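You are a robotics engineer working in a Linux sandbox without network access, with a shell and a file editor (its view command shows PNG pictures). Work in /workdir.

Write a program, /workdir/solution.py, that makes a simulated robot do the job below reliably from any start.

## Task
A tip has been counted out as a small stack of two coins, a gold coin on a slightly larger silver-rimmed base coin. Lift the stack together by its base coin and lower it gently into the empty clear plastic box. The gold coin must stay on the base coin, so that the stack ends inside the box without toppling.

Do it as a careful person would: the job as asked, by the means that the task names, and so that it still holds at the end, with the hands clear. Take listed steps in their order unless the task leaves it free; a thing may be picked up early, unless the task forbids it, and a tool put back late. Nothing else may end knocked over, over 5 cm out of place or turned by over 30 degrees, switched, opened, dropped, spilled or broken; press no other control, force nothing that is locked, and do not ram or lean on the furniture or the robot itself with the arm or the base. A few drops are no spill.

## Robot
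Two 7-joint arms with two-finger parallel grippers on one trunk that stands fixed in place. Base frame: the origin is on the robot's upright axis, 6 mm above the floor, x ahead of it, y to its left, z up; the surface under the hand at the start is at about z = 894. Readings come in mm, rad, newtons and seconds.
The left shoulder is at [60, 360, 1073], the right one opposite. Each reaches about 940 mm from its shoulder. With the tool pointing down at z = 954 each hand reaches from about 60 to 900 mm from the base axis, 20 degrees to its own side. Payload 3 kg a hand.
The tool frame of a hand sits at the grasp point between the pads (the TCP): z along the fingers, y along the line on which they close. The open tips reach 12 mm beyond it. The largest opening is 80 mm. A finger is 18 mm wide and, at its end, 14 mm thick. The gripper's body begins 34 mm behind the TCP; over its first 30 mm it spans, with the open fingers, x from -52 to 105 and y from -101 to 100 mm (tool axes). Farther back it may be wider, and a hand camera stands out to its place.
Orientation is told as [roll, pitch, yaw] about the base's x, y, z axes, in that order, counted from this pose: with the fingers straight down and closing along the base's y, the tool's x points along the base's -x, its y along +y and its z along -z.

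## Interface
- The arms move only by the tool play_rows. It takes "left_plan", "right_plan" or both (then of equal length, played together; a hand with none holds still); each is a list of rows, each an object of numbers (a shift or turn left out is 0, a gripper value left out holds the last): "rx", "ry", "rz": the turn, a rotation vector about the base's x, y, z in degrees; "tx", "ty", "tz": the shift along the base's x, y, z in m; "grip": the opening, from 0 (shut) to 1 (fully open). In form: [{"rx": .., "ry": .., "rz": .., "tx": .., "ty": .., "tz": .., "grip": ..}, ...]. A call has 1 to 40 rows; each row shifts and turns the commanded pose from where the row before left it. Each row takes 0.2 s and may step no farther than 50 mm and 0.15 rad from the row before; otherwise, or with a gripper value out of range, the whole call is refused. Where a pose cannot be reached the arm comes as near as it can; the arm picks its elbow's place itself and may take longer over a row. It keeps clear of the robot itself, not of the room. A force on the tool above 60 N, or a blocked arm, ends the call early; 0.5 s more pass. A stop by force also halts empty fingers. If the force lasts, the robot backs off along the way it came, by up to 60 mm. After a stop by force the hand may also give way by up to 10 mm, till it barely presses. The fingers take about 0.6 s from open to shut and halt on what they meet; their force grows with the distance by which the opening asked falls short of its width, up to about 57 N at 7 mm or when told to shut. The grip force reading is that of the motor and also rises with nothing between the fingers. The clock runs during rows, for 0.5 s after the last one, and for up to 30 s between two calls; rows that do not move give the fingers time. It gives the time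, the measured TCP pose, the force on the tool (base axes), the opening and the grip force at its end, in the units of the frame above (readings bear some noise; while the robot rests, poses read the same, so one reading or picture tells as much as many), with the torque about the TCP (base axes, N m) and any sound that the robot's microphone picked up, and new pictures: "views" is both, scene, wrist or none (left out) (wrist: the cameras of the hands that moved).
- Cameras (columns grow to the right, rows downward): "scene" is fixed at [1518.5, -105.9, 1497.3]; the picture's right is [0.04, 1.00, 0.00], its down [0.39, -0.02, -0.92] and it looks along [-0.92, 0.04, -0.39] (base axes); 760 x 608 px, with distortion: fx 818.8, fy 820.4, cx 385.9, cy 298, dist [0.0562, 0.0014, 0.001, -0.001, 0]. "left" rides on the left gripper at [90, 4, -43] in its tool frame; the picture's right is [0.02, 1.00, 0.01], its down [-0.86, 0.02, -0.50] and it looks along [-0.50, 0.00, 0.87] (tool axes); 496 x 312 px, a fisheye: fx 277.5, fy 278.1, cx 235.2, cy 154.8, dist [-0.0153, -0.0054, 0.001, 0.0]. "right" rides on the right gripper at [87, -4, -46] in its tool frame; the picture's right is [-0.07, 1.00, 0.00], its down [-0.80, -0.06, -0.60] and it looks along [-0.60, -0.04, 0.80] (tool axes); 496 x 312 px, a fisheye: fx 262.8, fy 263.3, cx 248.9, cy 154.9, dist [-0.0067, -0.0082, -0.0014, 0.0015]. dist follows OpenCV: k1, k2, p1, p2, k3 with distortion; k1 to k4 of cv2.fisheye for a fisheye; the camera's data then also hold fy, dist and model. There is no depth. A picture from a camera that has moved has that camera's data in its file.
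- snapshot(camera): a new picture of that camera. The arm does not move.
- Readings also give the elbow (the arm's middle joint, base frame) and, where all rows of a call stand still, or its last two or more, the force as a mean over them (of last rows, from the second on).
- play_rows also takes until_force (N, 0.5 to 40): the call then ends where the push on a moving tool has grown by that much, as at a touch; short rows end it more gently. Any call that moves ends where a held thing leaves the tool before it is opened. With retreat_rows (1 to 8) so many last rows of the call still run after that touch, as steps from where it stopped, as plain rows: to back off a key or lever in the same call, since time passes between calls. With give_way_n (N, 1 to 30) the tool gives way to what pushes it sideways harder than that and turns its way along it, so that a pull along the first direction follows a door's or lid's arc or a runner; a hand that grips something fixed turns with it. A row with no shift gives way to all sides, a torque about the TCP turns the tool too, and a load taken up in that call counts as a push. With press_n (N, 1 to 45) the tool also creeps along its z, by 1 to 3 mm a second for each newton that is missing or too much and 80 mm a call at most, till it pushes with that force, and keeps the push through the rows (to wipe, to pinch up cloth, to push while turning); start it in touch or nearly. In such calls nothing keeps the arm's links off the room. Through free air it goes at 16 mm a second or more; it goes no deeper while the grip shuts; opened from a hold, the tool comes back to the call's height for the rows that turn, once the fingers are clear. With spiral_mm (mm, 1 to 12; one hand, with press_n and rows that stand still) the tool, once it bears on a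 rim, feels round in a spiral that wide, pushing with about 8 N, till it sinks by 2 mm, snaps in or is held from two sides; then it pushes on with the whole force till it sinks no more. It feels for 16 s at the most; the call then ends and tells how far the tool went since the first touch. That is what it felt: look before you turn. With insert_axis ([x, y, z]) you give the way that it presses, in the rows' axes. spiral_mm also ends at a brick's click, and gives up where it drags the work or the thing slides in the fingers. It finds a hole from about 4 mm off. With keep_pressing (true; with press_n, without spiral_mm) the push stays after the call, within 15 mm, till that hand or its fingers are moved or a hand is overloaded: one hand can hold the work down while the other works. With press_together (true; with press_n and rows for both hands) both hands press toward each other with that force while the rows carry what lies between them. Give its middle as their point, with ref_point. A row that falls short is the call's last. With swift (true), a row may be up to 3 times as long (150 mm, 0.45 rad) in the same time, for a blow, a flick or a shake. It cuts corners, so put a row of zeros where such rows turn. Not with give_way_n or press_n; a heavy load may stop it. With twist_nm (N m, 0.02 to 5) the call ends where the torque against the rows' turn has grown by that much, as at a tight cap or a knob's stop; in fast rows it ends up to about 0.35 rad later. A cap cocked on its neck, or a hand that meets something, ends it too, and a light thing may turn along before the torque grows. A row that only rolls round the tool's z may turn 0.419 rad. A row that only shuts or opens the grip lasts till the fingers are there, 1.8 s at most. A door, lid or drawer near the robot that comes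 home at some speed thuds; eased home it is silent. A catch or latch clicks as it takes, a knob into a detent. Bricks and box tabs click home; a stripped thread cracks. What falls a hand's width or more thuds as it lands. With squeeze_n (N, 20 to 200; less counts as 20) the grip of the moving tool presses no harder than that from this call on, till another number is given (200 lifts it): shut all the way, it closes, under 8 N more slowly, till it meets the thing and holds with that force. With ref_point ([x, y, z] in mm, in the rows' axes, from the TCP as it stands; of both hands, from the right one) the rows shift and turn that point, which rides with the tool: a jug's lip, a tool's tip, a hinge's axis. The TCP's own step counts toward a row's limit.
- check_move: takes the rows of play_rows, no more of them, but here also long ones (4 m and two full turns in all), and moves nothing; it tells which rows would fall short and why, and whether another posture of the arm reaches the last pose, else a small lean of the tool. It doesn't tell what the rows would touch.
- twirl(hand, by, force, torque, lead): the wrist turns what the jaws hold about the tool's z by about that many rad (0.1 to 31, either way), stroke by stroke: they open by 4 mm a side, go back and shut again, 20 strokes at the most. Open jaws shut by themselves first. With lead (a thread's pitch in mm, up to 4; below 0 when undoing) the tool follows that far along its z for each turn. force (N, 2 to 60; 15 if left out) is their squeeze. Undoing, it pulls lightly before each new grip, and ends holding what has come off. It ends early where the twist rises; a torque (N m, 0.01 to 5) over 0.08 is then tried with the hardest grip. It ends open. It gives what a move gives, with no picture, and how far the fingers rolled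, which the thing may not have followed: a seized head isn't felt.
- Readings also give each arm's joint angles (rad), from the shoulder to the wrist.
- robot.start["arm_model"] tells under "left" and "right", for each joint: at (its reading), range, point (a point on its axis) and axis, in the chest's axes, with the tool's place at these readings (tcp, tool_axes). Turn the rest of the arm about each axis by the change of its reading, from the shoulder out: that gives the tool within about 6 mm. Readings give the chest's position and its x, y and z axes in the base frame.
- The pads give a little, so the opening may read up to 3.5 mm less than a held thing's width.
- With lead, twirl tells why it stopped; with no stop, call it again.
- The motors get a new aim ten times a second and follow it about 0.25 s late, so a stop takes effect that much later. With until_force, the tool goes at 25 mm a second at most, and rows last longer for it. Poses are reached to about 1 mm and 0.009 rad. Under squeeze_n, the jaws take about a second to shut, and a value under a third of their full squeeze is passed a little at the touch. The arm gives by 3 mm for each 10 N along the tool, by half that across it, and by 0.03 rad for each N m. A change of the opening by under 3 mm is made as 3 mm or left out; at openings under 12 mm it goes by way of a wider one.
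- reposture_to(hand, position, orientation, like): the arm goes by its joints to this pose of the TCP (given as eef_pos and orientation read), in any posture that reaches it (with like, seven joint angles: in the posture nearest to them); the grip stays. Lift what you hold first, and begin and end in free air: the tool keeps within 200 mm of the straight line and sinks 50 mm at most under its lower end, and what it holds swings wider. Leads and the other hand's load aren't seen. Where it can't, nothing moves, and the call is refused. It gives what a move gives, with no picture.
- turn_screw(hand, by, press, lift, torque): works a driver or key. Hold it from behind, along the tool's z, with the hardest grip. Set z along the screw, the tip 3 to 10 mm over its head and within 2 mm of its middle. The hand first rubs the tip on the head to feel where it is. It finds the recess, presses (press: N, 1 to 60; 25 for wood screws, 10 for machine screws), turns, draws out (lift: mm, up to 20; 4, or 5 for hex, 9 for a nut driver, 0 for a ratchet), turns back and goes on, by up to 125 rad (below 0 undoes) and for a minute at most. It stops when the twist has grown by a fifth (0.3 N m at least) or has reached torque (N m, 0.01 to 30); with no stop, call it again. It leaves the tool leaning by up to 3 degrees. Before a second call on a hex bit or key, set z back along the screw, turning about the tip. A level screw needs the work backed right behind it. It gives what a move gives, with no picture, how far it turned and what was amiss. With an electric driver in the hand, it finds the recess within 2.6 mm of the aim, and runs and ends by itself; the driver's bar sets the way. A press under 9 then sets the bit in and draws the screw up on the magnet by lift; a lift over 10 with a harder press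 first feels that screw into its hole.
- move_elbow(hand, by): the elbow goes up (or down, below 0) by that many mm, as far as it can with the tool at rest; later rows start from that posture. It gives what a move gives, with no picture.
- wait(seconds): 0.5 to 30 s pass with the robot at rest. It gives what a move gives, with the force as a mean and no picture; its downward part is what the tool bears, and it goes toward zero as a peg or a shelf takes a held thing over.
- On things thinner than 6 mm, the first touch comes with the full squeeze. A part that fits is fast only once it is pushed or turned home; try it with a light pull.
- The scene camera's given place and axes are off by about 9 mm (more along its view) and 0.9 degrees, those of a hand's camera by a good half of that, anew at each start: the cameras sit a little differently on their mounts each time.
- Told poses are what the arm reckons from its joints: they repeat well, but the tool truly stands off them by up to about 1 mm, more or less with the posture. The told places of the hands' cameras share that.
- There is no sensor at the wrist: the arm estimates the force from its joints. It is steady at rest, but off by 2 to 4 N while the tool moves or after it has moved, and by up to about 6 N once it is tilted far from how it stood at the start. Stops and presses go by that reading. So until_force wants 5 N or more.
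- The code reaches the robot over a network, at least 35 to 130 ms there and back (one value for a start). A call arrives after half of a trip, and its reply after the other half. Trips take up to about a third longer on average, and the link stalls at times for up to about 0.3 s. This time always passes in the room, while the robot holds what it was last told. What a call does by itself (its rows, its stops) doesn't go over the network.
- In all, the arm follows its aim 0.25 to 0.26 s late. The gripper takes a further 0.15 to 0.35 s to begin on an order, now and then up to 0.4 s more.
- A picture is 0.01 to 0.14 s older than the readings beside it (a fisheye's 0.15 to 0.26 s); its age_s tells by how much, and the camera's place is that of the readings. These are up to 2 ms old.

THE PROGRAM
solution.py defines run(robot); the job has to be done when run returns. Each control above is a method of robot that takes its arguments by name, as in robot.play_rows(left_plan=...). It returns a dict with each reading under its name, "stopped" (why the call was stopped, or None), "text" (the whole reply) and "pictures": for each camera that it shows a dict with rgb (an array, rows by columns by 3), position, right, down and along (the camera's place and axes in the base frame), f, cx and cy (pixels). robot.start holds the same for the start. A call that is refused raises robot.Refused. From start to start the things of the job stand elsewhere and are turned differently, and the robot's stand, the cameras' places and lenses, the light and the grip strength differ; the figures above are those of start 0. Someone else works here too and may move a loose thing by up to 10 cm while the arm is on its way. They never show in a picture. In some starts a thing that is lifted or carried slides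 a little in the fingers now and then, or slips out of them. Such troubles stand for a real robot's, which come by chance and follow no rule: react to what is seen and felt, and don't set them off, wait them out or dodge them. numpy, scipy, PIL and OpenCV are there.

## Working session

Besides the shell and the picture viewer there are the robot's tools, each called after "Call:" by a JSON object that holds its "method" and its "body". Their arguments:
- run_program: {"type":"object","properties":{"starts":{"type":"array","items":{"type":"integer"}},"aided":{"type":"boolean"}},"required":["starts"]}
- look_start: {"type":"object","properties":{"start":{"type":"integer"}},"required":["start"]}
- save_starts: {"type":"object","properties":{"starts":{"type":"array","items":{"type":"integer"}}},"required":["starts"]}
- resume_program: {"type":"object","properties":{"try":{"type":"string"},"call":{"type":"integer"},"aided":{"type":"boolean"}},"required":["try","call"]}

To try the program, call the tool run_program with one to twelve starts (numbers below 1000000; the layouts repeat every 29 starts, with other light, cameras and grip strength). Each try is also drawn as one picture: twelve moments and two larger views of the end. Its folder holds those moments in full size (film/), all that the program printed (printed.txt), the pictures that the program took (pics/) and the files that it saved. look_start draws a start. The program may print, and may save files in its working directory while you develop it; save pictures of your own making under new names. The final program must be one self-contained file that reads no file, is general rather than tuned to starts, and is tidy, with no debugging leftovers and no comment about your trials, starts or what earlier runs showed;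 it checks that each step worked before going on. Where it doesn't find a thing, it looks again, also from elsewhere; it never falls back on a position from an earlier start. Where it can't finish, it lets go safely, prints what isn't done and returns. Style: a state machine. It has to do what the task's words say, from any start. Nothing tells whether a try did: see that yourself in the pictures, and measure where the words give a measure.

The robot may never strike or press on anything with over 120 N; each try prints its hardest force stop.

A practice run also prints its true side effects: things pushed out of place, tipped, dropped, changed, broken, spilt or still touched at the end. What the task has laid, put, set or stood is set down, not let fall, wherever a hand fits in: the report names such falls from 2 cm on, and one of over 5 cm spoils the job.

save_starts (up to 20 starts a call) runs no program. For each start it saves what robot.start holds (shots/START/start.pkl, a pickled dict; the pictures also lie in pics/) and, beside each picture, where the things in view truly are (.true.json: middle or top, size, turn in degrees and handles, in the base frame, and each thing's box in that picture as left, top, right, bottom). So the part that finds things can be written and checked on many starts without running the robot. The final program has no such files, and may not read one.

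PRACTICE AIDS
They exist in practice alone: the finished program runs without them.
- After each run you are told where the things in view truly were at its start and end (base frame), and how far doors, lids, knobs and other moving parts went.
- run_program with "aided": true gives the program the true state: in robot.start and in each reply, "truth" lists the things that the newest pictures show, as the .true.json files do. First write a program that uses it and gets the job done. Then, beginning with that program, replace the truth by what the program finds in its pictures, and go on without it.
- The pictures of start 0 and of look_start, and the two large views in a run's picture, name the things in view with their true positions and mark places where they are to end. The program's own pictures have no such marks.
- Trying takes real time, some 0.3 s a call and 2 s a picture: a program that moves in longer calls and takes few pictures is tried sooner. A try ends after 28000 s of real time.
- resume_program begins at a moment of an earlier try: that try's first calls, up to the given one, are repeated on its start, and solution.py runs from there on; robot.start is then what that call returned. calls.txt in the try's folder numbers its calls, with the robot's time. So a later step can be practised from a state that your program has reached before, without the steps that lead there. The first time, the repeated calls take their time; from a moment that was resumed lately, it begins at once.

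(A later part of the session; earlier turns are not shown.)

Call:
{"method": "run_program", "body": {"starts": [241,242,243,244,245,246,247,248,249,250,251,252]}}

```text
start 241: the program ran to its end; ended at 82 s after 30 calls; force stops 0; side effects: none; picture: runs/074_start241/film.png
truly, at the start (base frame, mm): two euro coin middle [672.0, 174.0, 914.0], turned -85.0 degrees; note box middle [672.0, 11.0, 951.0], turned -69.0 degrees; fifty cent coin middle [672.0, 174.0, 916.0], turned -85.0 degrees; receipt pad middle [672.0, 174.0, 910.0], turned -85.0 degrees
truly, at the end (base frame, mm): two euro coin middle [620.0, 51.0, 911.0], turned -85.0 degrees; note box middle [620.0, 50.0, 951.0], turned -68.0 degrees; fifty cent coin middle [620.0, 51.0, 913.0], turned -86.0 degrees; receipt pad middle [678.0, 172.0, 910.0], turned -85.0 degrees; player card middle [841.0, 61.0, 955.0], turned -83.0 degrees; ok key middle [836.0, 163.0, 940.0], slid to -0.0 (shut 0.0, open 2.0); player card middle [876.0, 66.0, 955.0], turned -83.0 degrees; zero key middle [827.0, -61.0, 926.0], slid to -0.0 (shut 0.0, open 2.0); comma key middle [830.0, -89.0, 926.0], slid to -0.0 (shut 0.0, open 2.0); one key middle [853.0, -58.0, 926.0], slid to -0.0 (shut 0.0, open 2.0); pay out key middle [831.0, 215.0, 940.0], slid to -0.0 (shut 0.0, open 2.0); plus ten key middle [873.0, 166.0, 940.0], slid to -0.0 (shut 0.0, open 2.0); equals key middle [832.0, -116.0, 926.0], slid to -0.0 (shut 0.0, open 2.0); two key middle [856.0, -86.0, 926.0], slid to -0.0 (shut 0.0, open 2.0); player card middle [912.0, 70.0, 955.0], turned -83.0 degrees; four key middle [879.0, -56.0, 926.0], slid to -0.0 (shut 0.0, open 2.0)
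truly, parts that move: ok key slides from 0 (shut) to 2 (open) mm: -0 at the start, -0 to -0 on the way, -0 at the end; pay out key slides from 0 (shut) to 2 (open) mm: -0 at the start, -0 to -0 on the way, -0 at the end; plus ten key slides from 0 (shut) to 2 (open) mm: -0 at the start, -0 to -0 on the way, -0 at the end; plus five key slides from 0 (shut) to 2 (open) mm: -0 at the start, -0 to -0 on the way, -0 at the end; zero key slides from 0 (shut) to 2 (open) mm: -0 at the start, -0 to -0 on the way, -0 at the end; one key slides from 0 (shut) to 2 (open) mm: -0 at the start, -0 to -0 on the way, -0 at the end; comma key slides from 0 (shut) to 2 (open) mm: -0 at the start, -0 to -0 on the way, -0 at the end; equals key slides from 0 (shut) to 2 (open) mm: -0 at the start, -0 to -0 on the way, -0 at the end
Done: the coins lie stacked in the box.

start 242: the program ran to its end; ended at 151 s after 54 calls; force stops 0; side effects: none; picture: runs/074_start242/film.png
truly, at the start (base frame, mm): two euro coin middle [651.0, 82.0, 903.0], turned -94.0 degrees; note box middle [526.0, -155.0, 940.0], turned -58.0 degrees; fifty cent coin middle [651.0, 82.0, 905.0], turned -94.0 degrees; receipt pad middle [651.0, 82.0, 899.0], turned -94.0 degrees; pay out key middle [814.0, 96.0, 929.0], slid to -0.0 (shut 0.0, open 2.0); ok key middle [811.0, 44.0, 929.0], slid to -0.0 (shut 0.0, open 2.0); player card middle [768.0, -70.0, 943.0], turned -95.0 degrees; plus five key middle [852.0, 93.0, 929.0], slid to -0.0 (shut 0.0, open 2.0); plus ten key middle [849.0, 41.0, 929.0], slid to -0.0 (shut 0.0, open 2.0); player card middle [804.0, -73.0, 943.0], turned -95.0 degrees; plus key middle [753.0, -249.0, 915.0], slid to -0.0 (shut 0.0, open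 2.0); equals key middle [754.0, -221.0, 915.0], slid to -0.0 (shut 0.0, open 2.0); comma key middle [755.0, -193.0, 915.0], slid to -0.0 (shut 0.0, open 2.0); zero key middle [757.0, -165.0, 915.0], slid to -0.0 (shut 0.0, open 2.0); player card middle [840.0, -76.0, 943.0], turned -95.0 degrees; minus key middle [779.0, -250.0, 915.0], slid to -0.0 (shut 0.0, open 2.0)
truly, at the end (base frame, mm): two euro coin middle [516.0, -198.0, 900.0], turned -95.0 degrees; note box middle [526.0, -155.0, 940.0], turned -58.0 degrees; fifty cent coin middle [516.0, -199.0, 902.0], turned -99.0 degrees; zero key middle [757.0, -165.0, 915.0], slid to -0.0 (shut 0.0, open 2.0); comma key middle [755.0, -193.0, 915.0], slid to -0.0 (shut 0.0, open 2.0); player card middle [768.0, -70.0, 943.0], turned -95.0 degrees; equals key middle [754.0, -221.0, 915.0], slid to -0.0 (shut 0.0, open 2.0); plus key middle [753.0, -249.0, 915.0], slid to -0.0 (shut 0.0, open 2.0); one key middle [782.0, -166.0, 915.0], slid to -0.0 (shut 0.0, open 2.0); two key middle [781.0, -194.0, 915.0], slid to -0.0 (shut 0.0, open 2.0); three key middle [780.0, -222.0, 915.0], slid to -0.0 (shut 0.0, open 2.0); player card middle [804.0, -73.0, 943.0], turned -95.0 degrees; minus key middle [779.0, -250.0, 915.0], slid to -0.0 (shut 0.0, open 2.0); receipt pad middle [651.0, 83.0, 899.0], turned -94.0 degrees; four key middle [808.0, -167.0, 915.0], slid to -0.0 (shut 0.0, open 2.0); five key middle [807.0, -195.0, 915.0], slid to -0.0 (shut 0.0, open 2.0)
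truly, parts that move: pay out key slides from 0 (shut) to 2 (open) mm: -0 at the start, -0 to -0 on the way, -0 at the end; ok key slides from 0 (shut) to 2 (open) mm: -0 at the start, -0 to -0 on the way, -0 at the end; plus five key slides from 0 (shut) to 2 (open) mm: -0 at the start, -0 to -0 on the way, -0 at the end; plus ten key slides from 0 (shut) to 2 (open) mm: -0 at the start, -0 to -0 on the way, -0 at the end; plus key slides from 0 (shut) to 2 (open) mm: -0 at the start, -0 to -0 on the way, -0 at the end; equals key slides from 0 (shut) to 2 (open) mm: -0 at the start, -0 to -0 on the way, -0 at the end; comma key slides from 0 (shut) to 2 (open) mm: -0 at the start, -0 to -0 on the way, -0 at the end; zero key slides from 0 (shut) to 2 (open) mm: -0 at the start, -0 to -0 on the way, -0 at the end
Done: the coins lie stacked in the box.

start 243: the program ran to its end; ended at 83 s after 30 calls; force stops 0; side effects: none; picture: runs/074_start243/film.png
truly, at the start (base frame, mm): two euro coin middle [636.0, 23.0, 906.0], turned -94.0 degrees; note box middle [516.0, -180.0, 943.0], turned -95.0 degrees; fifty cent coin middle [636.0, 23.0, 908.0], turned -94.0 degrees; receipt pad middle [636.0, 23.0, 902.0], turned -94.0 degrees; pay out key middle [799.0, 39.0, 932.0], slid to -0.0 (shut 0.0, open 2.0); ok key middle [796.0, -13.0, 932.0], slid to -0.0 (shut 0.0, open 2.0); player card middle [755.0, -107.0, 946.0], turned -99.0 degrees; plus five key middle [837.0, 36.0, 932.0], slid to -0.0 (shut 0.0, open 2.0); plus ten key middle [834.0, -16.0, 932.0], slid to -0.0 (shut 0.0, open 2.0)
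truly, at the end (base frame, mm): two euro coin middle [515.0, -180.0, 903.0], turned -94.0 degrees; note box middle [516.0, -180.0, 943.0], turned -95.0 degrees; fifty cent coin middle [515.0, -180.0, 905.0], turned -94.0 degrees; player card middle [755.0, -107.0, 946.0], turned -99.0 degrees; zero key middle [753.0, -219.0, 918.0], slid to -0.0 (shut 0.0, open 2.0); comma key middle [753.0, -247.0, 918.0], slid to -0.0 (shut 0.0, open 2.0); receipt pad middle [633.0, 20.0, 902.0], turned -93.0 degrees; equals key middle [753.0, -275.0, 918.0], slid to -0.0 (shut 0.0, open 2.0); player card middle [790.0, -113.0, 946.0], turned -99.0 degrees; plus key middle [752.0, -303.0, 918.0], slid to -0.0 (shut 0.0, open 2.0); one key middle [779.0, -219.0, 918.0], slid to -0.0 (shut 0.0, open 2.0); two key middle [779.0, -247.0, 918.0], slid to -0.0 (shut 0.0, open 2.0); three key middle [778.0, -275.0, 918.0], slid to -0.0 (shut 0.0, open 2.0); minus key middle [778.0, -303.0, 918.0], slid to -0.0 (shut 0.0, open 2.0); four key middle [805.0, -219.0, 918.0], slid to -0.0 (shut 0.0, open 2.0); five key middle [805.0, -247.0, 918.0], slid to -0.0 (shut 0.0, open 2.0)
truly, parts that move: pay out key slides from 0 (shut) to 2 (open) mm: -0 at the start, -0 to -0 on the way, -0 at the end; ok key slides from 0 (shut) to 2 (open) mm: -0 at the start, -0 to -0 on the way, -0 at the end; plus five key slides from 0 (shut) to 2 (open) mm: -0 at the start, -0 to -0 on the way, -0 at the end; plus ten key slides from 0 (shut) to 2 (open) mm: -0 at the start, -0 to -0 on the way, -0 at the end; zero key slides from 0 (shut) to 2 (open) mm: -0 at the start, -0 to -0 on the way, -0 at the end; one key slides from 0 (shut) to 2 (open) mm: -0 at the start, -0 to -0 on the way, -0 at the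 end; comma key slides from 0 (shut) to 2 (open) mm: -0 at the start, -0 to -0 on the way, -0 at the end; equals key slides from 0 (shut) to 2 (open) mm: -0 at the start, -0 to -0 on the way, -0 at the end
Done: the coins lie stacked in the box.

start 244: the program ran to its end; ended at 88 s after 32 calls; force stops 0; side effects: none; picture: runs/074_start244/film.png
truly, at the start (base frame, mm): two euro coin middle [665.0, -17.0, 914.0], turned -96.0 degrees; note box middle [570.0, -257.0, 951.0], turned -4.0 degrees; fifty cent coin middle [665.0, -17.0, 916.0], turned -96.0 degrees; receipt pad middle [665.0, -17.0, 910.0], turned -96.0 degrees; plus key middle [761.0, -361.0, 926.0], slid to -0.0 (shut 0.0, open 2.0)
truly, at the end (base frame, mm): two euro coin middle [523.0, -339.0, 911.0], turned -95.0 degrees; note box middle [523.0, -338.0, 951.0], turned -3.0 degrees; fifty cent coin middle [523.0, -339.0, 913.0], turned -95.0 degrees; plus key middle [761.0, -361.0, 926.0], slid to -0.0 (shut 0.0, open 2.0); equals key middle [764.0, -334.0, 926.0], slid to -0.0 (shut 0.0, open 2.0); comma key middle [767.0, -306.0, 926.0], slid to -0.0 (shut 0.0, open 2.0); zero key middle [770.0, -278.0, 926.0], slid to -0.0 (shut 0.0, open 2.0); minus key middle [787.0, -364.0, 926.0], slid to -0.0 (shut 0.0, open 2.0); three key middle [790.0, -336.0, 926.0], slid to -0.0 (shut 0.0, open 2.0); two key middle [793.0, -309.0, 926.0], slid to -0.0 (shut 0.0, open 2.0); one key middle [796.0, -281.0, 926.0], slid to -0.0 (shut 0.0, open 2.0); ten euro banknote middle [786.0, -432.0, 911.0], its own corners [[720.0, -460.0, 911.0], [847.0, -470.0, 911.0], [852.0, -403.0, 911.0], [726.0, -393.0, 911.0]], 100% lying open; times key middle [813.0, -367.0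, 926.0], slid to -0.0 (shut 0.0, open 2.0); six key middle [816.0, -339.0, 926.0], slid to -0.0 (shut 0.0, open 2.0); five key middle [819.0, -311.0, 926.0], slid to -0.0 (shut 0.0, open 2.0); player card middle [794.0, -174.0, 954.0], turned -96.0 degrees
truly, parts that move: plus key slides from 0 (shut) to 2 (open) mm: -0 at the start, -0 to -0 on the way, -0 at the end; pay out key slides from 0 (shut) to 2 (open) mm: -0 at the start, -0 to -0 on the way, -0 at the end; ok key slides from 0 (shut) to 2 (open) mm: -0 at the start, -0 to -0 on the way, -0 at the end; plus five key slides from 0 (shut) to 2 (open) mm: -0 at the start, -0 to -0 on the way, -0 at the end; plus ten key slides from 0 (shut) to 2 (open) mm: -0 at the start, -0 to -0 on the way, -0 at the end; zero key slides from 0 (shut) to 2 (open) mm: -0 at the start, -0 to -0 on the way, -0 at the end; one key slides from 0 (shut) to 2 (open) mm: -0 at the start, -0 to -0 on the way, -0 at the end; comma key slides from 0 (shut) to 2 (open) mm: -0 at the start, -0 to -0 on the way, -0 at the end
Done: the coins lie stacked in the box.

start 245: the program ran to its end; ended at 73 s after 28 calls; force stops 0; side effects: none; picture: runs/074_start245/film.png
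truly, at the start (base frame, mm): two euro coin middle [697.0, 161.0, 912.0], turned -83.0 degrees; note box middle [722.0, -22.0, 949.0], turned -136.0 degrees; fifty cent coin middle [697.0, 161.0, 914.0], turned -83.0 degrees; receipt pad middle [697.0, 161.0, 908.0], turned -83.0 degrees; pay out key middle [855.0, 205.0, 938.0], slid to -0.0 (shut 0.0, open 2.0)
truly, at the end (base frame, mm): two euro coin middle [719.0, 4.0, 909.0], turned -63.0 degrees; note box middle [722.0, -22.0, 949.0], turned -136.0 degrees; fifty cent coin middle [710.0, -26.0, 909.0], turned -92.0 degrees; player card middle [836.0, 41.0, 952.0], turned -91.0 degrees; player card middle [872.0, 40.0, 952.0], turned -91.0 degrees; receipt pad middle [698.0, 157.0, 908.0], turned -83.0 degrees; zero key middle [858.0, -70.0, 924.0], slid to -0.0 (shut 0.0, open 2.0); player card middle [908.0, 39.0, 952.0], turned -91.0 degrees; comma key middle [861.0, -98.0, 924.0], slid to -0.0 (shut 0.0, open 2.0); one key middle [884.0, -67.0, 924.0], slid to -0.0 (shut 0.0, open 2.0); equals key middle [864.0, -126.0, 924.0], slid to -0.0 (shut 0.0, open 2.0); two key middle [887.0, -95.0, 924.0], slid to -0.0 (shut 0.0, open 2.0); ok key middle [861.0, 154.0, 938.0], slid to -0.0 (shut 0.0, open 2.0); card rack middle [906.0, 39.0, 918.0], turned -91.0 degrees; four key middle [909.0, -64.0, 924.0], slid to -0.0 (shut 0.0, open 2.0); plus key middle [867.0, -154.0, 924.0], slid to -0.0 (shut 0.0, open 2.0)
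truly, parts that move: pay out key slides from 0 (shut) to 2 (open) mm: -0 at the start, -0 to -0 on the way, -0 at the end; ok key slides from 0 (shut) to 2 (open) mm: -0 at the start, -0 to -0 on the way, -0 at the end; plus five key slides from 0 (shut) to 2 (open) mm: -0 at the start, -0 to -0 on the way, -0 at the end; plus ten key slides from 0 (shut) to 2 (open) mm: -0 at the start, -0 to -0 on the way, -0 at the end; zero key slides from 0 (shut) to 2 (open) mm: -0 at the start, -0 to -0 on the way, -0 at the end; one key slides from 0 (shut) to 2 (open) mm: -0 at the start, -0 to -0 on the way, -0 at the end; comma key slides from 0 (shut) to 2 (open) mm: -0 at the start, -0 to -0 on the way, -0 at the end; equals key slides from 0 (shut) to 2 (open) mm: -0 at the start, -0 to -0 on the way, -0 at the end
Not done: the coins are not seen stacked in the box; the gold coin lies in it, but not on the base coin.

start 246: the program ran to its end; ended at 77 s after 30 calls; force stops 0; side effects: none; picture: runs/074_start246/film.png
truly, at the start (base frame, mm): two euro coin middle [692.0, 72.0, 913.0], turned -93.0 degrees; note box middle [653.0, -225.0, 950.0], turned 142.0 degrees; fifty cent coin middle [692.0, 72.0, 916.0], turned -93.0 degrees; receipt pad middle [692.0, 72.0, 909.0], turned -93.0 degrees; player card middle [789.0, -80.0, 954.0], turned -93.0 degrees; plus key middle [808.0, -266.0, 926.0], slid to -0.0 (shut 0.0, open 2.0); player card middle [825.0, -82.0, 954.0], turned -93.0 degrees; ok key middle [853.0, 38.0, 940.0], slid to -0.0 (shut 0.0, open 2.0); equals key middle [810.0, -238.0, 926.0], slid to -0.0 (shut 0.0, open 2.0); pay out key middle [855.0, 90.0, 940.0], slid to -0.0 (shut 0.0, open 2.0); minus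 key middle [834.0, -268.0, 926.0], slid to -0.0 (shut 0.0, open 2.0); comma key middle [811.0, -210.0, 926.0], slid to -0.0 (shut 0.0, open 2.0); ten euro banknote middle [837.0, -335.0, 911.0], its own corners [[773.0, -367.0, 911.0], [900.0, -370.0, 911.0], [901.0, -303.0, 911.0], [774.0, -300.0, 911.0]], 100% lying open; three key middle [836.0, -240.0, 926.0], slid to -0.0 (shut 0.0, open 2.0); player card middle [861.0, -83.0, 954.0], turned -93.0 degrees; zero key middle [813.0, -182.0, 926.0], slid to -0.0 (shut 0.0, open 2.0)
truly, at the end (base frame, mm): two euro coin middle [653.0, -225.0, 910.0], turned -93.0 degrees; note box middle [654.0, -225.0, 950.0], turned 142.0 degrees; fifty cent coin middle [654.0, -222.0, 913.0], turned -88.0 degrees; equals key middle [810.0, -238.0, 926.0], slid to -0.0 (shut 0.0, open 2.0); comma key middle [811.0, -210.0, 926.0], slid to -0.0 (shut 0.0, open 2.0); plus key middle [808.0, -266.0, 926.0], slid to -0.0 (shut 0.0, open 2.0); zero key middle [813.0, -182.0, 926.0], slid to -0.0 (shut 0.0, open 2.0); player card middle [789.0, -80.0, 954.0], turned -93.0 degrees; three key middle [836.0, -240.0, 926.0], slid to -0.0 (shut 0.0, open 2.0); two key middle [837.0, -212.0, 926.0], slid to -0.0 (shut 0.0, open 2.0); minus key middle [834.0, -268.0, 926.0], slid to -0.0 (shut 0.0, open 2.0); one key middle [838.0, -184.0, 926.0], slid to -0.0 (shut 0.0, open 2.0); player card middle [825.0, -82.0, 954.0], turned -93.0 degrees; six key middle [862.0, -241.0, 926.0], slid to -0.0 (shut 0.0, open 2.0); five key middle [863.0, -213.0, 926.0], slid to -0.0 (shut 0.0, open 2.0); times key middle [860.0, -269.0, 926.0], slid to -0.0 (shut 0.0, open 2.0)
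truly, parts that move: plus key slides from 0 (shut) to 2 (open) mm: -0 at the start, -0 to -0 on the way, -0 at the end; ok key slides from 0 (shut) to 2 (open) mm: -0 at the start, -0 to -0 on the way, -0 at the end; equals key slides from 0 (shut) to 2 (open) mm: -0 at the start, -0 to -0 on the way, -0 at the end; pay out key slides from 0 (shut) to 2 (open) mm: -0 at the start, -0 to -0 on the way, -0 at the end; minus key slides from 0 (shut) to 2 (open) mm: -0 at the start, -0 to -0 on the way, -0 at the end; comma key slides from 0 (shut) to 2 (open) mm: -0 at the start, -0 to -0 on the way, -0 at the end; three key slides from 0 (shut) to 2 (open) mm: -0 at the start, -0 to -0 on the way, -0 at the end; zero key slides from 0 (shut) to 2 (open) mm: -0 at the start, -0 to -0 on the way, -0 at the end
Done: the coins lie stacked in the box.

start 247: the program ran to its end; ended at 73 s after 30 calls; force stops 0; side effects: none; picture: runs/074_start247/film.png
truly, at the start (base frame, mm): two euro coin middle [622.0, 108.0, 916.0], turned -85.0 degrees; note box middle [595.0, -53.0, 953.0], turned 39.0 degrees; fifty cent coin middle [622.0, 108.0, 918.0], turned -85.0 degrees; pay out key middle [781.0, 147.0, 942.0], slid to -0.0 (shut 0.0, open 2.0); receipt pad middle [622.0, 108.0, 912.0], turned -85.0 degrees; ok key middle [785.0, 95.0, 942.0], slid to -0.0 (shut 0.0, open 2.0); plus five key middle [819.0, 150.0, 942.0], slid to -0.0 (shut 0.0, open 2.0); plus ten key middle [823.0, 98.0, 942.0], slid to -0.0 (shut 0.0, open 2.0); plus key middle [772.0, -211.0, 928.0], slid to -0.0 (shut 0.0, open 2.0); equals key middle [765.0, -184.0, 928.0], slid to -0.0 (shut 0.0, open 2.0); comma key middle [758.0, -157.0, 928.0], slid to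 -0.0 (shut 0.0, open 2.0); zero key middle [751.0, -130.0, 928.0], slid to -0.0 (shut 0.0, open 2.0); player card middle [802.0, -3.0, 957.0], turned -94.0 degrees; card terminal middle [851.0, 126.0, 937.0], turned -85.0 degrees
truly, at the end (base frame, mm): two euro coin middle [536.0, -71.0, 913.0], turned -85.0 degrees; note box middle [534.0, -72.0, 953.0], turned 39.0 degrees; fifty cent coin middle [535.0, -72.0, 915.0], turned -85.0 degrees; receipt pad middle [622.0, 105.0, 912.0], turned -86.0 degrees; zero key middle [751.0, -130.0, 928.0], slid to -0.0 (shut 0.0, open 2.0); comma key middle [758.0, -157.0, 928.0], slid to -0.0 (shut 0.0, open 2.0); one key middle [777.0, -123.0, 928.0], slid to -0.0 (shut 0.0, open 2.0); player card middle [802.0, -3.0, 957.0], turned -94.0 degrees; equals key middle [765.0, -184.0, 928.0], slid to -0.0 (shut 0.0, open 2.0); two key middle [783.0, -151.0, 928.0], slid to -0.0 (shut 0.0, open 2.0); four key middle [802.0, -117.0, 928.0], slid to -0.0 (shut 0.0, open 2.0); plus key middle [772.0, -211.0, 928.0], slid to -0.0 (shut 0.0, open 2.0); three key middle [790.0, -178.0, 928.0], slid to -0.0 (shut 0.0, open 2.0); five key middle [809.0, -144.0, 928.0], slid to -0.0 (shut 0.0, open 2.0); player card middle [837.0, -6.0, 957.0], turned -94.0 degrees; ok key middle [785.0, 95.0, 942.0], slid to -0.0 (shut 0.0, open 2.0)
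truly, parts that move: pay out key slides from 0 (shut) to 2 (open) mm: -0 at the start, -0 to -0 on the way, -0 at the end; ok key slides from 0 (shut) to 2 (open) mm: -0 at the start, -0 to -0 on the way, -0 at the end; plus five key slides from 0 (shut) to 2 (open) mm: -0 at the start, -0 to -0 on the way, -0 at the end; plus ten key slides from 0 (shut) to 2 (open) mm: -0 at the start, -0 to -0 on the way, -0 at the end; plus key slides from 0 (shut) to 2 (open) mm: -0 at the start, -0 to -0 on the way, -0 at the end; equals key slides from 0 (shut) to 2 (open) mm: -0 at the start, -0 to -0 on the way, -0 at the end; comma key slides from 0 (shut) to 2 (open) mm: -0 at the start, -0 to -0 on the way, -0 at the end; zero key slides from 0 (shut) to 2 (open) mm: -0 at the start, -0 to -0 on the way, -0 at the end
Done: the coins lie stacked in the box.

start 248: the program ran to its end; ended at 77 s after 30 calls; force stops 0; side effects: none; picture: runs/074_start248/film.png
truly, at the start (base frame, mm): two euro coin middle [693.0, 49.0, 910.0], turned -89.0 degrees; note box middle [627.0, -187.0, 947.0], turned 107.0 degrees; fifty cent coin middle [693.0, 49.0, 913.0], turned -89.0 degrees; receipt pad middle [693.0, 49.0, 906.0], turned -89.0 degrees; pay out key middle [854.0, 79.0, 937.0], slid to -0.0 (shut 0.0, open 2.0); ok key middle [855.0, 27.0, 937.0], slid to -0.0 (shut 0.0, open 2.0); plus five key middle [892.0, 80.0, 937.0], slid to -0.0 (shut 0.0, open 2.0)
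truly, at the end (base frame, mm): two euro coin middle [627.0, -187.0, 907.0], turned -89.0 degrees; note box middle [627.0, -187.0, 947.0], turned 107.0 degrees; fifty cent coin middle [627.0, -188.0, 910.0], turned -89.0 degrees; player card middle [813.0, -90.0, 951.0], turned -90.0 degrees; comma key middle [831.0, -205.0, 923.0], slid to -0.0 (shut 0.0, open 2.0); zero key middle [832.0, -177.0, 923.0], slid to -0.0 (shut 0.0, open 2.0); equals key middle [830.0, -233.0, 923.0], slid to -0.0 (shut 0.0, open 2.0); plus key middle [828.0, -261.0, 923.0], slid to -0.0 (shut 0.0, open 2.0); player card middle [849.0, -90.0, 951.0], turned -90.0 degrees; two key middle [857.0, -206.0, 923.0], slid to -0.0 (shut 0.0, open 2.0); one key middle [858.0, -178.0, 923.0], slid to -0.0 (shut 0.0, open 2.0); three key middle [856.0, -234.0, 923.0], slid to -0.0 (shut 0.0, open 2.0); minus key middle [854.0, -262.0, 923.0], slid to -0.0 (shut 0.0, open 2.0); player card middle [885.0, -90.0, 951.0], turned -90.0 degrees; five key middle [883.0, -207.0, 923.0], slid to -0.0 (shut 0.0, open 2.0); four key middle [884.0, -179.0, 923.0], slid to -0.0 (shut 0.0, open 2.0)
truly, parts that move: pay out key slides from 0 (shut) to 2 (open) mm: -0 at the start, -0 to -0 on the way, -0 at the end; ok key slides from 0 (shut) to 2 (open) mm: -0 at the start, -0 to -0 on the way, -0 at the end; plus five key slides from 0 (shut) to 2 (open) mm: -0 at the start, -0 to -0 on the way, -0 at the end; plus ten key slides from 0 (shut) to 2 (open) mm: -0 at the start, -0 to -0 on the way, -0 at the end; zero key slides from 0 (shut) to 2 (open) mm: -0 at the start, -0 to -0 on the way, -0 at the end; one key slides from 0 (shut) to 2 (open) mm: -0 at the start, -0 to -0 on the way, -0 at the end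; comma key slides from 0 (shut) to 2 (open) mm: -0 at the start, -0 to -0 on the way, -0 at the end; equals key slides from 0 (shut) to 2 (open) mm: -0 at the start, -0 to -0 on the way, -0 at the end
Done: the coins lie stacked in the box.

start 249: the program ran to its end; ended at 84 s after 31 calls; force stops 0; side effects: none; picture: runs/074_start249/film.png
truly, at the start (base frame, mm): two euro coin middle [658.0, 150.0, 904.0], turned -85.0 degrees; note box middle [565.0, -155.0, 940.0], turned -83.0 degrees; fifty cent coin middle [658.0, 150.0, 906.0], turned -85.0 degrees; receipt pad middle [658.0, 150.0, 899.0], turned -85.0 degrees; pay out key middle [817.0, 190.0, 930.0], slid to -0.0 (shut 0.0, open 2.0); ok key middle [822.0, 138.0, 930.0], slid to -0.0 (shut 0.0, open 2.0); player card middle [767.0, 18.0, 944.0], turned -90.0 degrees
truly, at the end (base frame, mm): two euro coin middle [564.0, -155.0, 901.0], turned -85.0 degrees; note box middle [565.0, -155.0, 940.0], turned -83.0 degrees; fifty cent coin middle [565.0, -155.0, 903.0], turned -85.0 degrees; equals key middle [795.0, -142.0, 916.0], slid to -0.0 (shut 0.0, open 2.0); comma key middle [793.0, -114.0, 916.0], slid to -0.0 (shut 0.0, open 2.0); plus key middle [796.0, -169.0, 916.0], slid to -0.0 (shut 0.0, open 2.0); zero key middle [791.0, -86.0, 916.0], slid to -0.0 (shut 0.0, open 2.0); player card middle [767.0, 18.0, 944.0], turned -90.0 degrees; three key middle [820.0, -140.0, 916.0], slid to -0.0 (shut 0.0, open 2.0); two key middle [819.0, -112.0, 916.0], slid to -0.0 (shut 0.0, open 2.0); minus key middle [822.0, -168.0, 916.0], slid to -0.0 (shut 0.0, open 2.0); one key middle [817.0, -84.0, 916.0], slid to -0.0 (shut 0.0, open 2.0); player card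 middle [803.0, 18.0, 944.0], turned -90.0 degrees; six key middle [846.0, -138.0, 916.0], slid to -0.0 (shut 0.0, open 2.0); five key middle [845.0, -110.0, 916.0], slid to -0.0 (shut 0.0, open 2.0); times key middle [848.0, -166.0, 916.0], slid to -0.0 (shut 0.0, open 2.0)
truly, parts that move: pay out key slides from 0 (shut) to 2 (open) mm: -0 at the start, -0 to -0 on the way, -0 at the end; ok key slides from 0 (shut) to 2 (open) mm: -0 at the start, -0 to -0 on the way, -0 at the end; plus five key slides from 0 (shut) to 2 (open) mm: -0 at the start, -0 to -0 on the way, -0 at the end; plus ten key slides from 0 (shut) to 2 (open) mm: -0 at the start, -0 to -0 on the way, -0 at the end; zero key slides from 0 (shut) to 2 (open) mm: -0 at the start, -0 to -0 on the way, -0 at the end; equals key slides from 0 (shut) to 2 (open) mm: -0 at the start, -0 to -0 on the way, -0 at the end; comma key slides from 0 (shut) to 2 (open) mm: -0 at the start, -0 to -0 on the way, -0 at the end; plus key slides from 0 (shut) to 2 (open) mm: -0 at the start, -0 to -0 on the way, -0 at the end
Done: the coins lie stacked in the box.

start 250: the program ran to its end; ended at 78 s after 30 calls; force stops 0; side effects: none; picture: runs/074_start250/film.png
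truly, at the start (base frame, mm): two euro coin middle [630.0, 98.0, 908.0], turned -90.0 degrees; note box middle [653.0, -55.0, 945.0], turned -162.0 degrees; fifty cent coin middle [630.0, 98.0, 911.0], turned -90.0 degrees; receipt pad middle [630.0, 98.0, 904.0], turned -90.0 degrees; pay out key middle [793.0, 123.0, 935.0], slid to -0.0 (shut 0.0, open 2.0); ok key middle [792.0, 71.0, 935.0], slid to -0.0 (shut 0.0, open 2.0); plus five key middle [831.0, 123.0, 935.0], slid to -0.0 (shut 0.0, open 2.0); plus key middle [715.0, -226.0, 921.0], slid to -0.0 (shut 0.0, open 2.0); equals key middle [714.0, -198.0, 921.0], slid to -0.0 (shut 0.0, open 2.0); plus ten key middle [830.0, 71.0, 935.0], slid to -0.0 (shut 0.0, open 2.0); comma key middle [714.0, -170.0, 921.0], slid to -0.0 (shut 0.0, open 2.0); minus key middle [741.0, -225.0, 921.0], slid to -0.0 (shut 0.0, open 2.0); three key middle [740.0, -197.0, 921.0], slid to -0.0 (shut 0.0, open 2.0); zero key middle [713.0, -142.0, 921.0], slid to -0.0 (shut 0.0, open 2.0); two key middle [740.0, -169.0, 921.0], slid to -0.0 (shut 0.0, open 2.0); times key middle [767.0, -225.0, 921.0], slid to -0.0 (shut 0.0, open 2.0)
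truly, at the end (base frame, mm): two euro coin middle [653.0, -55.0, 905.0], turned -90.0 degrees; note box middle [653.0, -55.0, 945.0], turned -162.0 degrees; player card middle [775.0, -44.0, 949.0], turned -90.0 degrees; fifty cent coin middle [654.0, -55.0, 908.0], turned -90.0 degrees; zero key middle [713.0, -142.0, 921.0], slid to -0.0 (shut 0.0, open 2.0); player card middle [811.0, -45.0, 949.0], turned -90.0 degrees; one key middle [739.0, -141.0, 921.0], slid to -0.0 (shut 0.0, open 2.0); comma key middle [714.0, -170.0, 921.0], slid to -0.0 (shut 0.0, open 2.0); four key middle [765.0, -141.0, 921.0], slid to -0.0 (shut 0.0, open 2.0); two key middle [740.0, -169.0, 921.0], slid to -0.0 (shut 0.0, open 2.0); equals key middle [714.0, -198.0, 921.0], slid to -0.0 (shut 0.0, open 2.0); five key middle [766.0, -169.0, 921.0], slid to -0.0 (shut 0.0, open 2.0); seven key middle [791.0, -140.0, 921.0], slid to -0.0 (shut 0.0, open 2.0); player card middle [847.0, -45.0, 949.0], turned -90.0 degrees; three key middle [740.0, -197.0, 921.0], slid to -0.0 (shut 0.0, open 2.0); ok key middle [792.0, 71.0, 935.0], slid to -0.0 (shut 0.0, open 2.0)
truly, parts that move: pay out key slides from 0 (shut) to 2 (open) mm: -0 at the start, -0 to -0 on the way, -0 at the end; ok key slides from 0 (shut) to 2 (open) mm: -0 at the start, -0 to -0 on the way, -0 at the end; plus five key slides from 0 (shut) to 2 (open) mm: -0 at the start, -0 to -0 on the way, -0 at the end; plus key slides from 0 (shut) to 2 (open) mm: -0 at the start, -0 to -0 on the way, -0 at the end; equals key slides from 0 (shut) to 2 (open) mm: -0 at the start, -0 to -0 on the way, -0 at the end; plus ten key slides from 0 (shut) to 2 (open) mm: -0 at the start, -0 to -0 on the way, -0 at the end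; comma key slides from 0 (shut) to 2 (open) mm: -0 at the start, -0 to -0 on the way, -0 at the end; minus key slides from 0 (shut) to 2 (open) mm: -0 at the start, -0 to -0 on the way, -0 at the end
Done: the coins lie stacked in the box.

start 251: the program ran to its end; ended at 78 s after 30 calls; force stops 0; side effects: none; picture: runs/074_start251/film.png
truly, at the start (base frame, mm): two euro coin middle [631.0, 88.0, 899.0], turned -85.0 degrees; note box middle [673.0, -156.0, 936.0], turned -155.0 degrees; fifty cent coin middle [631.0, 88.0, 901.0], turned -85.0 degrees; receipt pad middle [631.0, 88.0, 895.0], turned -85.0 degrees; pay out key middle [790.0, 126.0, 925.0], slid to -0.0 (shut 0.0, open 2.0); ok key middle [794.0, 75.0, 925.0], slid to -0.0 (shut 0.0, open 2.0); plus five key middle [828.0, 129.0, 925.0], slid to -0.0 (shut 0.0, open 2.0); player card middle [746.0, -26.0, 939.0], turned -88.0 degrees; plus ten key middle [832.0, 78.0, 925.0], slid to -0.0 (shut 0.0, open 2.0); player card middle [782.0, -25.0, 939.0], turned -88.0 degrees; player card middle [818.0, -24.0, 939.0], turned -88.0 degrees; card terminal middle [860.0, 106.0, 920.0], turned -85.0 degrees; player card middle [854.0, -22.0, 939.0], turned -88.0 degrees; card rack middle [816.0, -24.0, 905.0], turned -88.0 degrees
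truly, at the end (base frame, mm): two euro coin middle [673.0, -156.0, 896.0], turned -86.0 degrees; note box middle [673.0, -156.0, 936.0], turned -155.0 degrees; fifty cent coin middle [673.0, -156.0, 898.0], turned -86.0 degrees; player card middle [746.0, -26.0, 939.0], turned -88.0 degrees; zero key middle [783.0, -149.0, 911.0], slid to -0.0 (shut 0.0, open 2.0); comma key middle [785.0, -177.0, 911.0], slid to -0.0 (shut 0.0, open 2.0); equals key middle [788.0, -205.0, 911.0], slid to -0.0 (shut 0.0, open 2.0); player card middle [782.0, -25.0, 939.0], turned -88.0 degrees; one key middle [809.0, -147.0, 911.0], slid to -0.0 (shut 0.0, open 2.0); plus key middle [790.0, -233.0, 911.0], slid to -0.0 (shut 0.0, open 2.0); two key middle [811.0, -175.0, 911.0], slid to -0.0 (shut 0.0, open 2.0); three key middle [813.0, -203.0, 911.0], slid to -0.0 (shut 0.0, open 2.0); minus key middle [816.0, -231.0, 911.0], slid to -0.0 (shut 0.0, open 2.0); four key middle [835.0, -145.0, 911.0], slid to -0.0 (shut 0.0, open 2.0); five key middle [837.0, -173.0, 911.0], slid to -0.0 (shut 0.0, open 2.0); player card middle [818.0, -24.0, 939.0], turned -88.0 degrees
truly, parts that move: pay out key slides from 0 (shut) to 2 (open) mm: -0 at the start, -0 to -0 on the way, -0 at the end; ok key slides from 0 (shut) to 2 (open) mm: -0 at the start, -0 to -0 on the way, -0 at the end; plus five key slides from 0 (shut) to 2 (open) mm: -0 at the start, -0 to -0 on the way, -0 at the end; plus ten key slides from 0 (shut) to 2 (open) mm: -0 at the start, -0 to -0 on the way, -0 at the end; zero key slides from 0 (shut) to 2 (open) mm: -0 at the start, -0 to -0 on the way, -0 at the end; comma key slides from 0 (shut) to 2 (open) mm: -0 at the start, -0 to -0 on the way, -0 at the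 end; equals key slides from 0 (shut) to 2 (open) mm: -0 at the start, -0 to -0 on the way, -0 at the end; one key slides from 0 (shut) to 2 (open) mm: -0 at the start, -0 to -0 on the way, -0 at the end
Done: the coins lie stacked in the box.

start 252: the program ran to its end; ended at 74 s after 30 calls; force stops 0; side effects: none; picture: runs/074_start252/film.png
truly, at the start (base frame, mm): two euro coin middle [645.0, 29.0, 902.0], turned -95.0 degrees; note box middle [514.0, -107.0, 939.0], turned -128.0 degrees; fifty cent coin middle [645.0, 29.0, 904.0], turned -95.0 degrees; receipt pad middle [645.0, 29.0, 898.0], turned -95.0 degrees; pay out key middle [808.0, 40.0, 928.0], slid to -0.0 (shut 0.0, open 2.0); plus key middle [747.0, -313.0, 914.0], slid to -0.0 (shut 0.0, open 2.0); equals key middle [749.0, -286.0, 914.0], slid to -0.0 (shut 0.0, open 2.0); ok key middle [804.0, -11.0, 928.0], slid to -0.0 (shut 0.0, open 2.0); comma key middle [752.0, -258.0, 914.0], slid to -0.0 (shut 0.0, open 2.0); minus key middle [772.0, -316.0, 914.0], slid to -0.0 (shut 0.0, open 2.0); plus five key middle [846.0, 37.0, 928.0], slid to -0.0 (shut 0.0, open 2.0); three key middle [775.0, -288.0, 914.0], slid to -0.0 (shut 0.0, open 2.0); zero key middle [754.0, -230.0, 914.0], slid to -0.0 (shut 0.0, open 2.0); ten euro banknote middle [772.0, -383.0, 899.0], its own corners [[707.0, -412.0, 899.0], [833.0, -421.0, 899.0], [838.0, -354.0, 899.0], [711.0, -346.0, 899.0]], 100% lying open; two key middle [778.0, -260.0, 914.0], slid to -0.0 (shut 0.0, open 2.0); times key middle [798.0, -318.0, 914.0], slid to -0.0 (shut 0.0, open 2.0)
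truly, at the end (base frame, mm): two euro coin middle [513.0, -109.0, 899.0], turned -95.0 degrees; note box middle [514.0, -108.0, 939.0], turned -128.0 degrees; fifty cent coin middle [513.0, -108.0, 901.0], turned -95.0 degrees; receipt pad middle [645.0, 29.0, 898.0], turned -95.0 degrees; player card middle [759.0, -120.0, 942.0], turned -103.0 degrees; player card middle [794.0, -128.0, 942.0], turned -103.0 degrees; zero key middle [754.0, -230.0, 914.0], slid to -0.0 (shut 0.0, open 2.0); comma key middle [752.0, -258.0, 914.0], slid to -0.0 (shut 0.0, open 2.0); one key middle [780.0, -232.0, 914.0], slid to -0.0 (shut 0.0, open 2.0); equals key middle [749.0, -286.0, 914.0], slid to -0.0 (shut 0.0, open 2.0); ok key middle [804.0, -11.0, 928.0], slid to -0.0 (shut 0.0, open 2.0); player card middle [829.0, -136.0, 942.0], turned -103.0 degrees; two key middle [778.0, -260.0, 914.0], slid to -0.0 (shut 0.0, open 2.0); plus key middle [747.0, -313.0, 914.0], slid to -0.0 (shut 0.0, open 2.0); three key middle [775.0, -288.0, 914.0], slid to -0.0 (shut 0.0, open 2.0); four key middle [806.0, -235.0, 914.0], slid to -0.0 (shut 0.0, open 2.0)
truly, parts that move: pay out key slides from 0 (shut) to 2 (open) mm: -0 at the start, -0 to -0 on the way, -0 at the end; plus key slides from 0 (shut) to 2 (open) mm: -0 at the start, -0 to -0 on the way, -0 at the end; equals key slides from 0 (shut) to 2 (open) mm: -0 at the start, -0 to -0 on the way, -0 at the end; ok key slides from 0 (shut) to 2 (open) mm: -0 at the start, -0 to -0 on the way, -0 at the end; comma key slides from 0 (shut) to 2 (open) mm: -0 at the start, -0 to -0 on the way, -0 at the end; minus key slides from 0 (shut) to 2 (open) mm: -0 at the start, -0 to -0 on the way, -0 at the end; plus five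 key slides from 0 (shut) to 2 (open) mm: -0 at the start, -0 to -0 on the way, -0 at the end; three key slides from 0 (shut) to 2 (open) mm: -0 at the start, -0 to -0 on the way, -0 at the end
Done: the coins lie stacked in the box.
```

View /workdir/runs/074_start245/film.png

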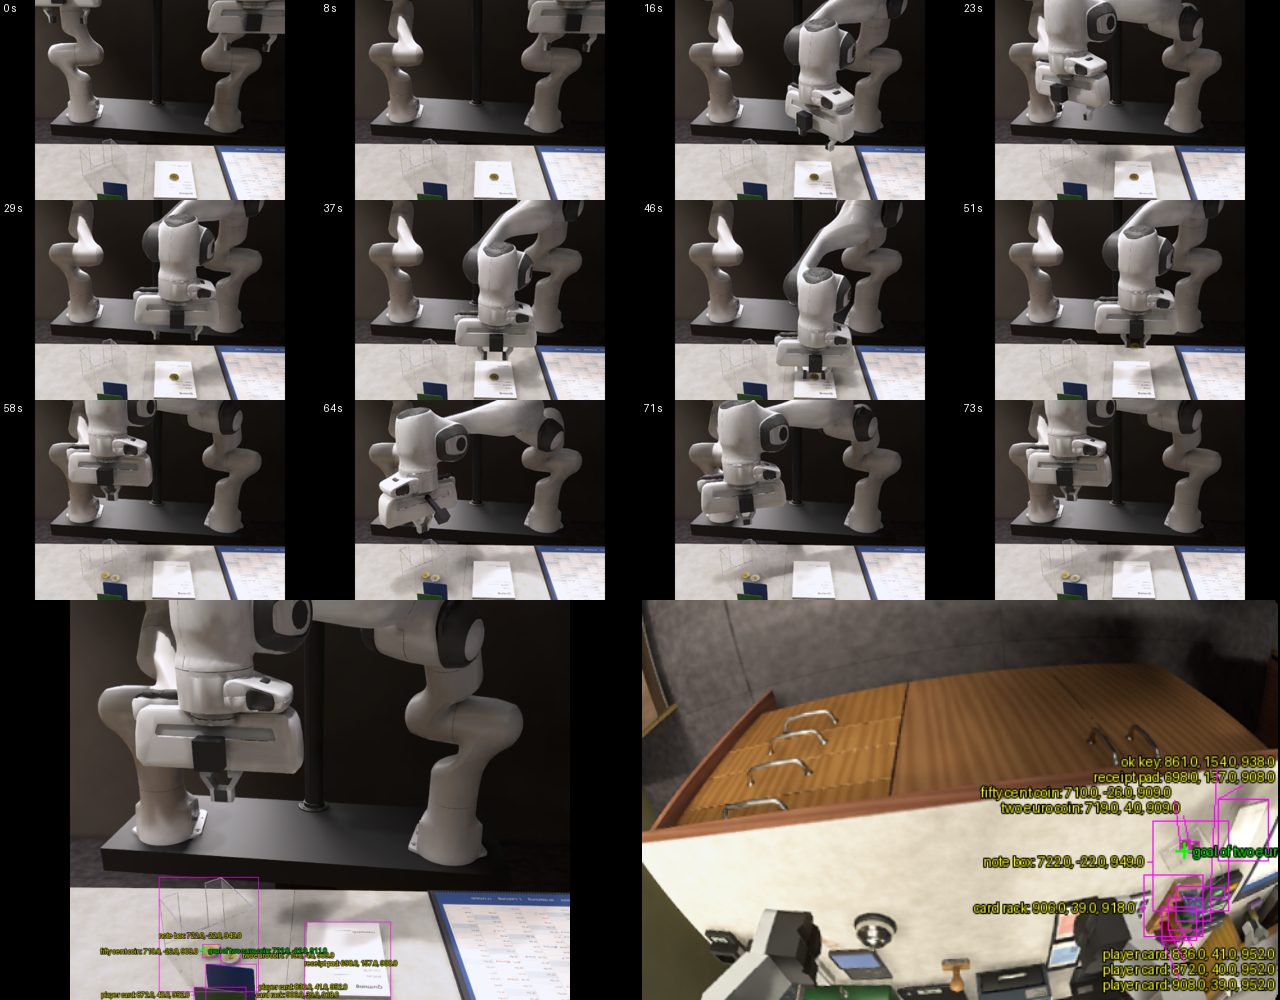

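View /workdir/runs/074_start242/film.png

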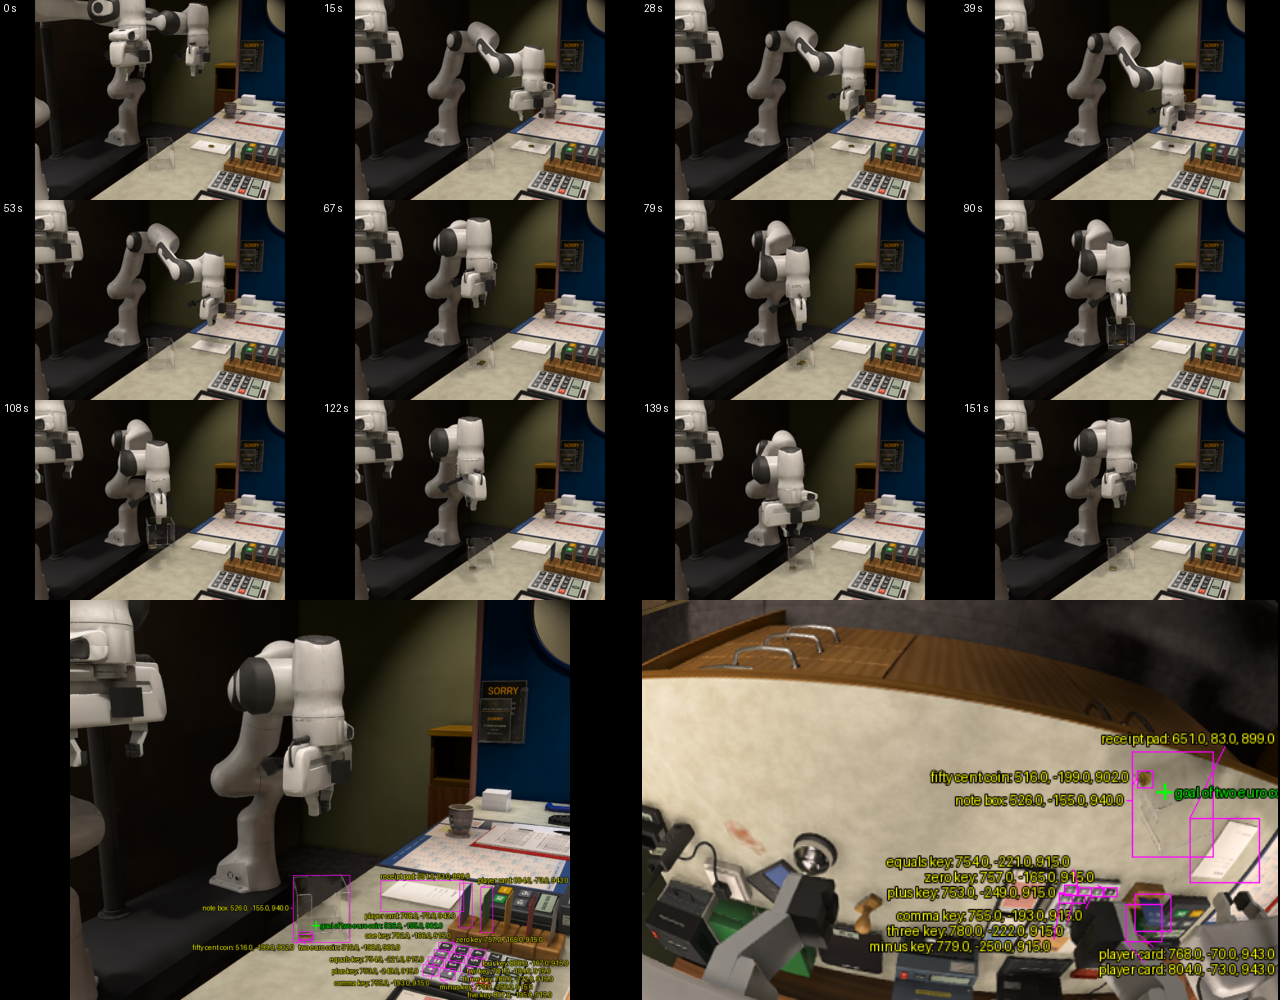

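```bash
cd /workdir && cat runs/074_start245/calls.txt | cut -c1-260; ls runs/074_start245 runs/074_start245/pics; cat runs/074_start245/printed.txt
```

```text
1 8.2 s play_rows
2 10.6 s play_rows
3 13.0 s play_rows
4 16.4 s play_rows
5 19.8 s play_rows
6 22.8 s play_rows
7 25.9 s play_rows
8 28.6 s play_rows
9 31.4 s play_rows
10 32.6 s play_rows
11 33.5 s play_rows
12 36.9 s play_rows
13 37.9 s play_rows
14 40.4 s play_rows
15 41.4 s play_rows
16 46.1 s play_rows
17 47.9 s play_rows
18 49.5 s play_rows
19 51.3 s play_rows
20 52.9 s play_rows
21 54.6 s play_rows
22 56.0 s play_rows
23 58.0 s play_rows
24 61.8 s play_rows
25 63.8 s play_rows
26 67.8 s play_rows
27 70.9 s play_rows
28 73.2 s play_rows
runs/074_start245:
calls.txt
film
film.png
pics
printed.txt
solution.py

runs/074_start245/pics:
000_left.json
000_left.png
000_right.json
000_right.png
000_scene.json
000_scene.png
003_left.json
003_left.png
004_left.json
004_left.png
005_left.json
005_left.png
007_left.json
007_left.png
008_left.json
008_left.png
010_left.json
010_left.png
015_left.json
015_left.png
018_left.json
018_left.png
020_left.json
020_left.png
028_left.json
028_left.png
029_left.json
029_left.png
030_left.json
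030_left.png
032_left.json
032_left.png
033_left.json
033_left.png
035_left.json
035_left.png
036_left.json
036_left.png
Not done: the coins are not seen stacked in the box; the gold coin lies in it, but not on the base coin.
```

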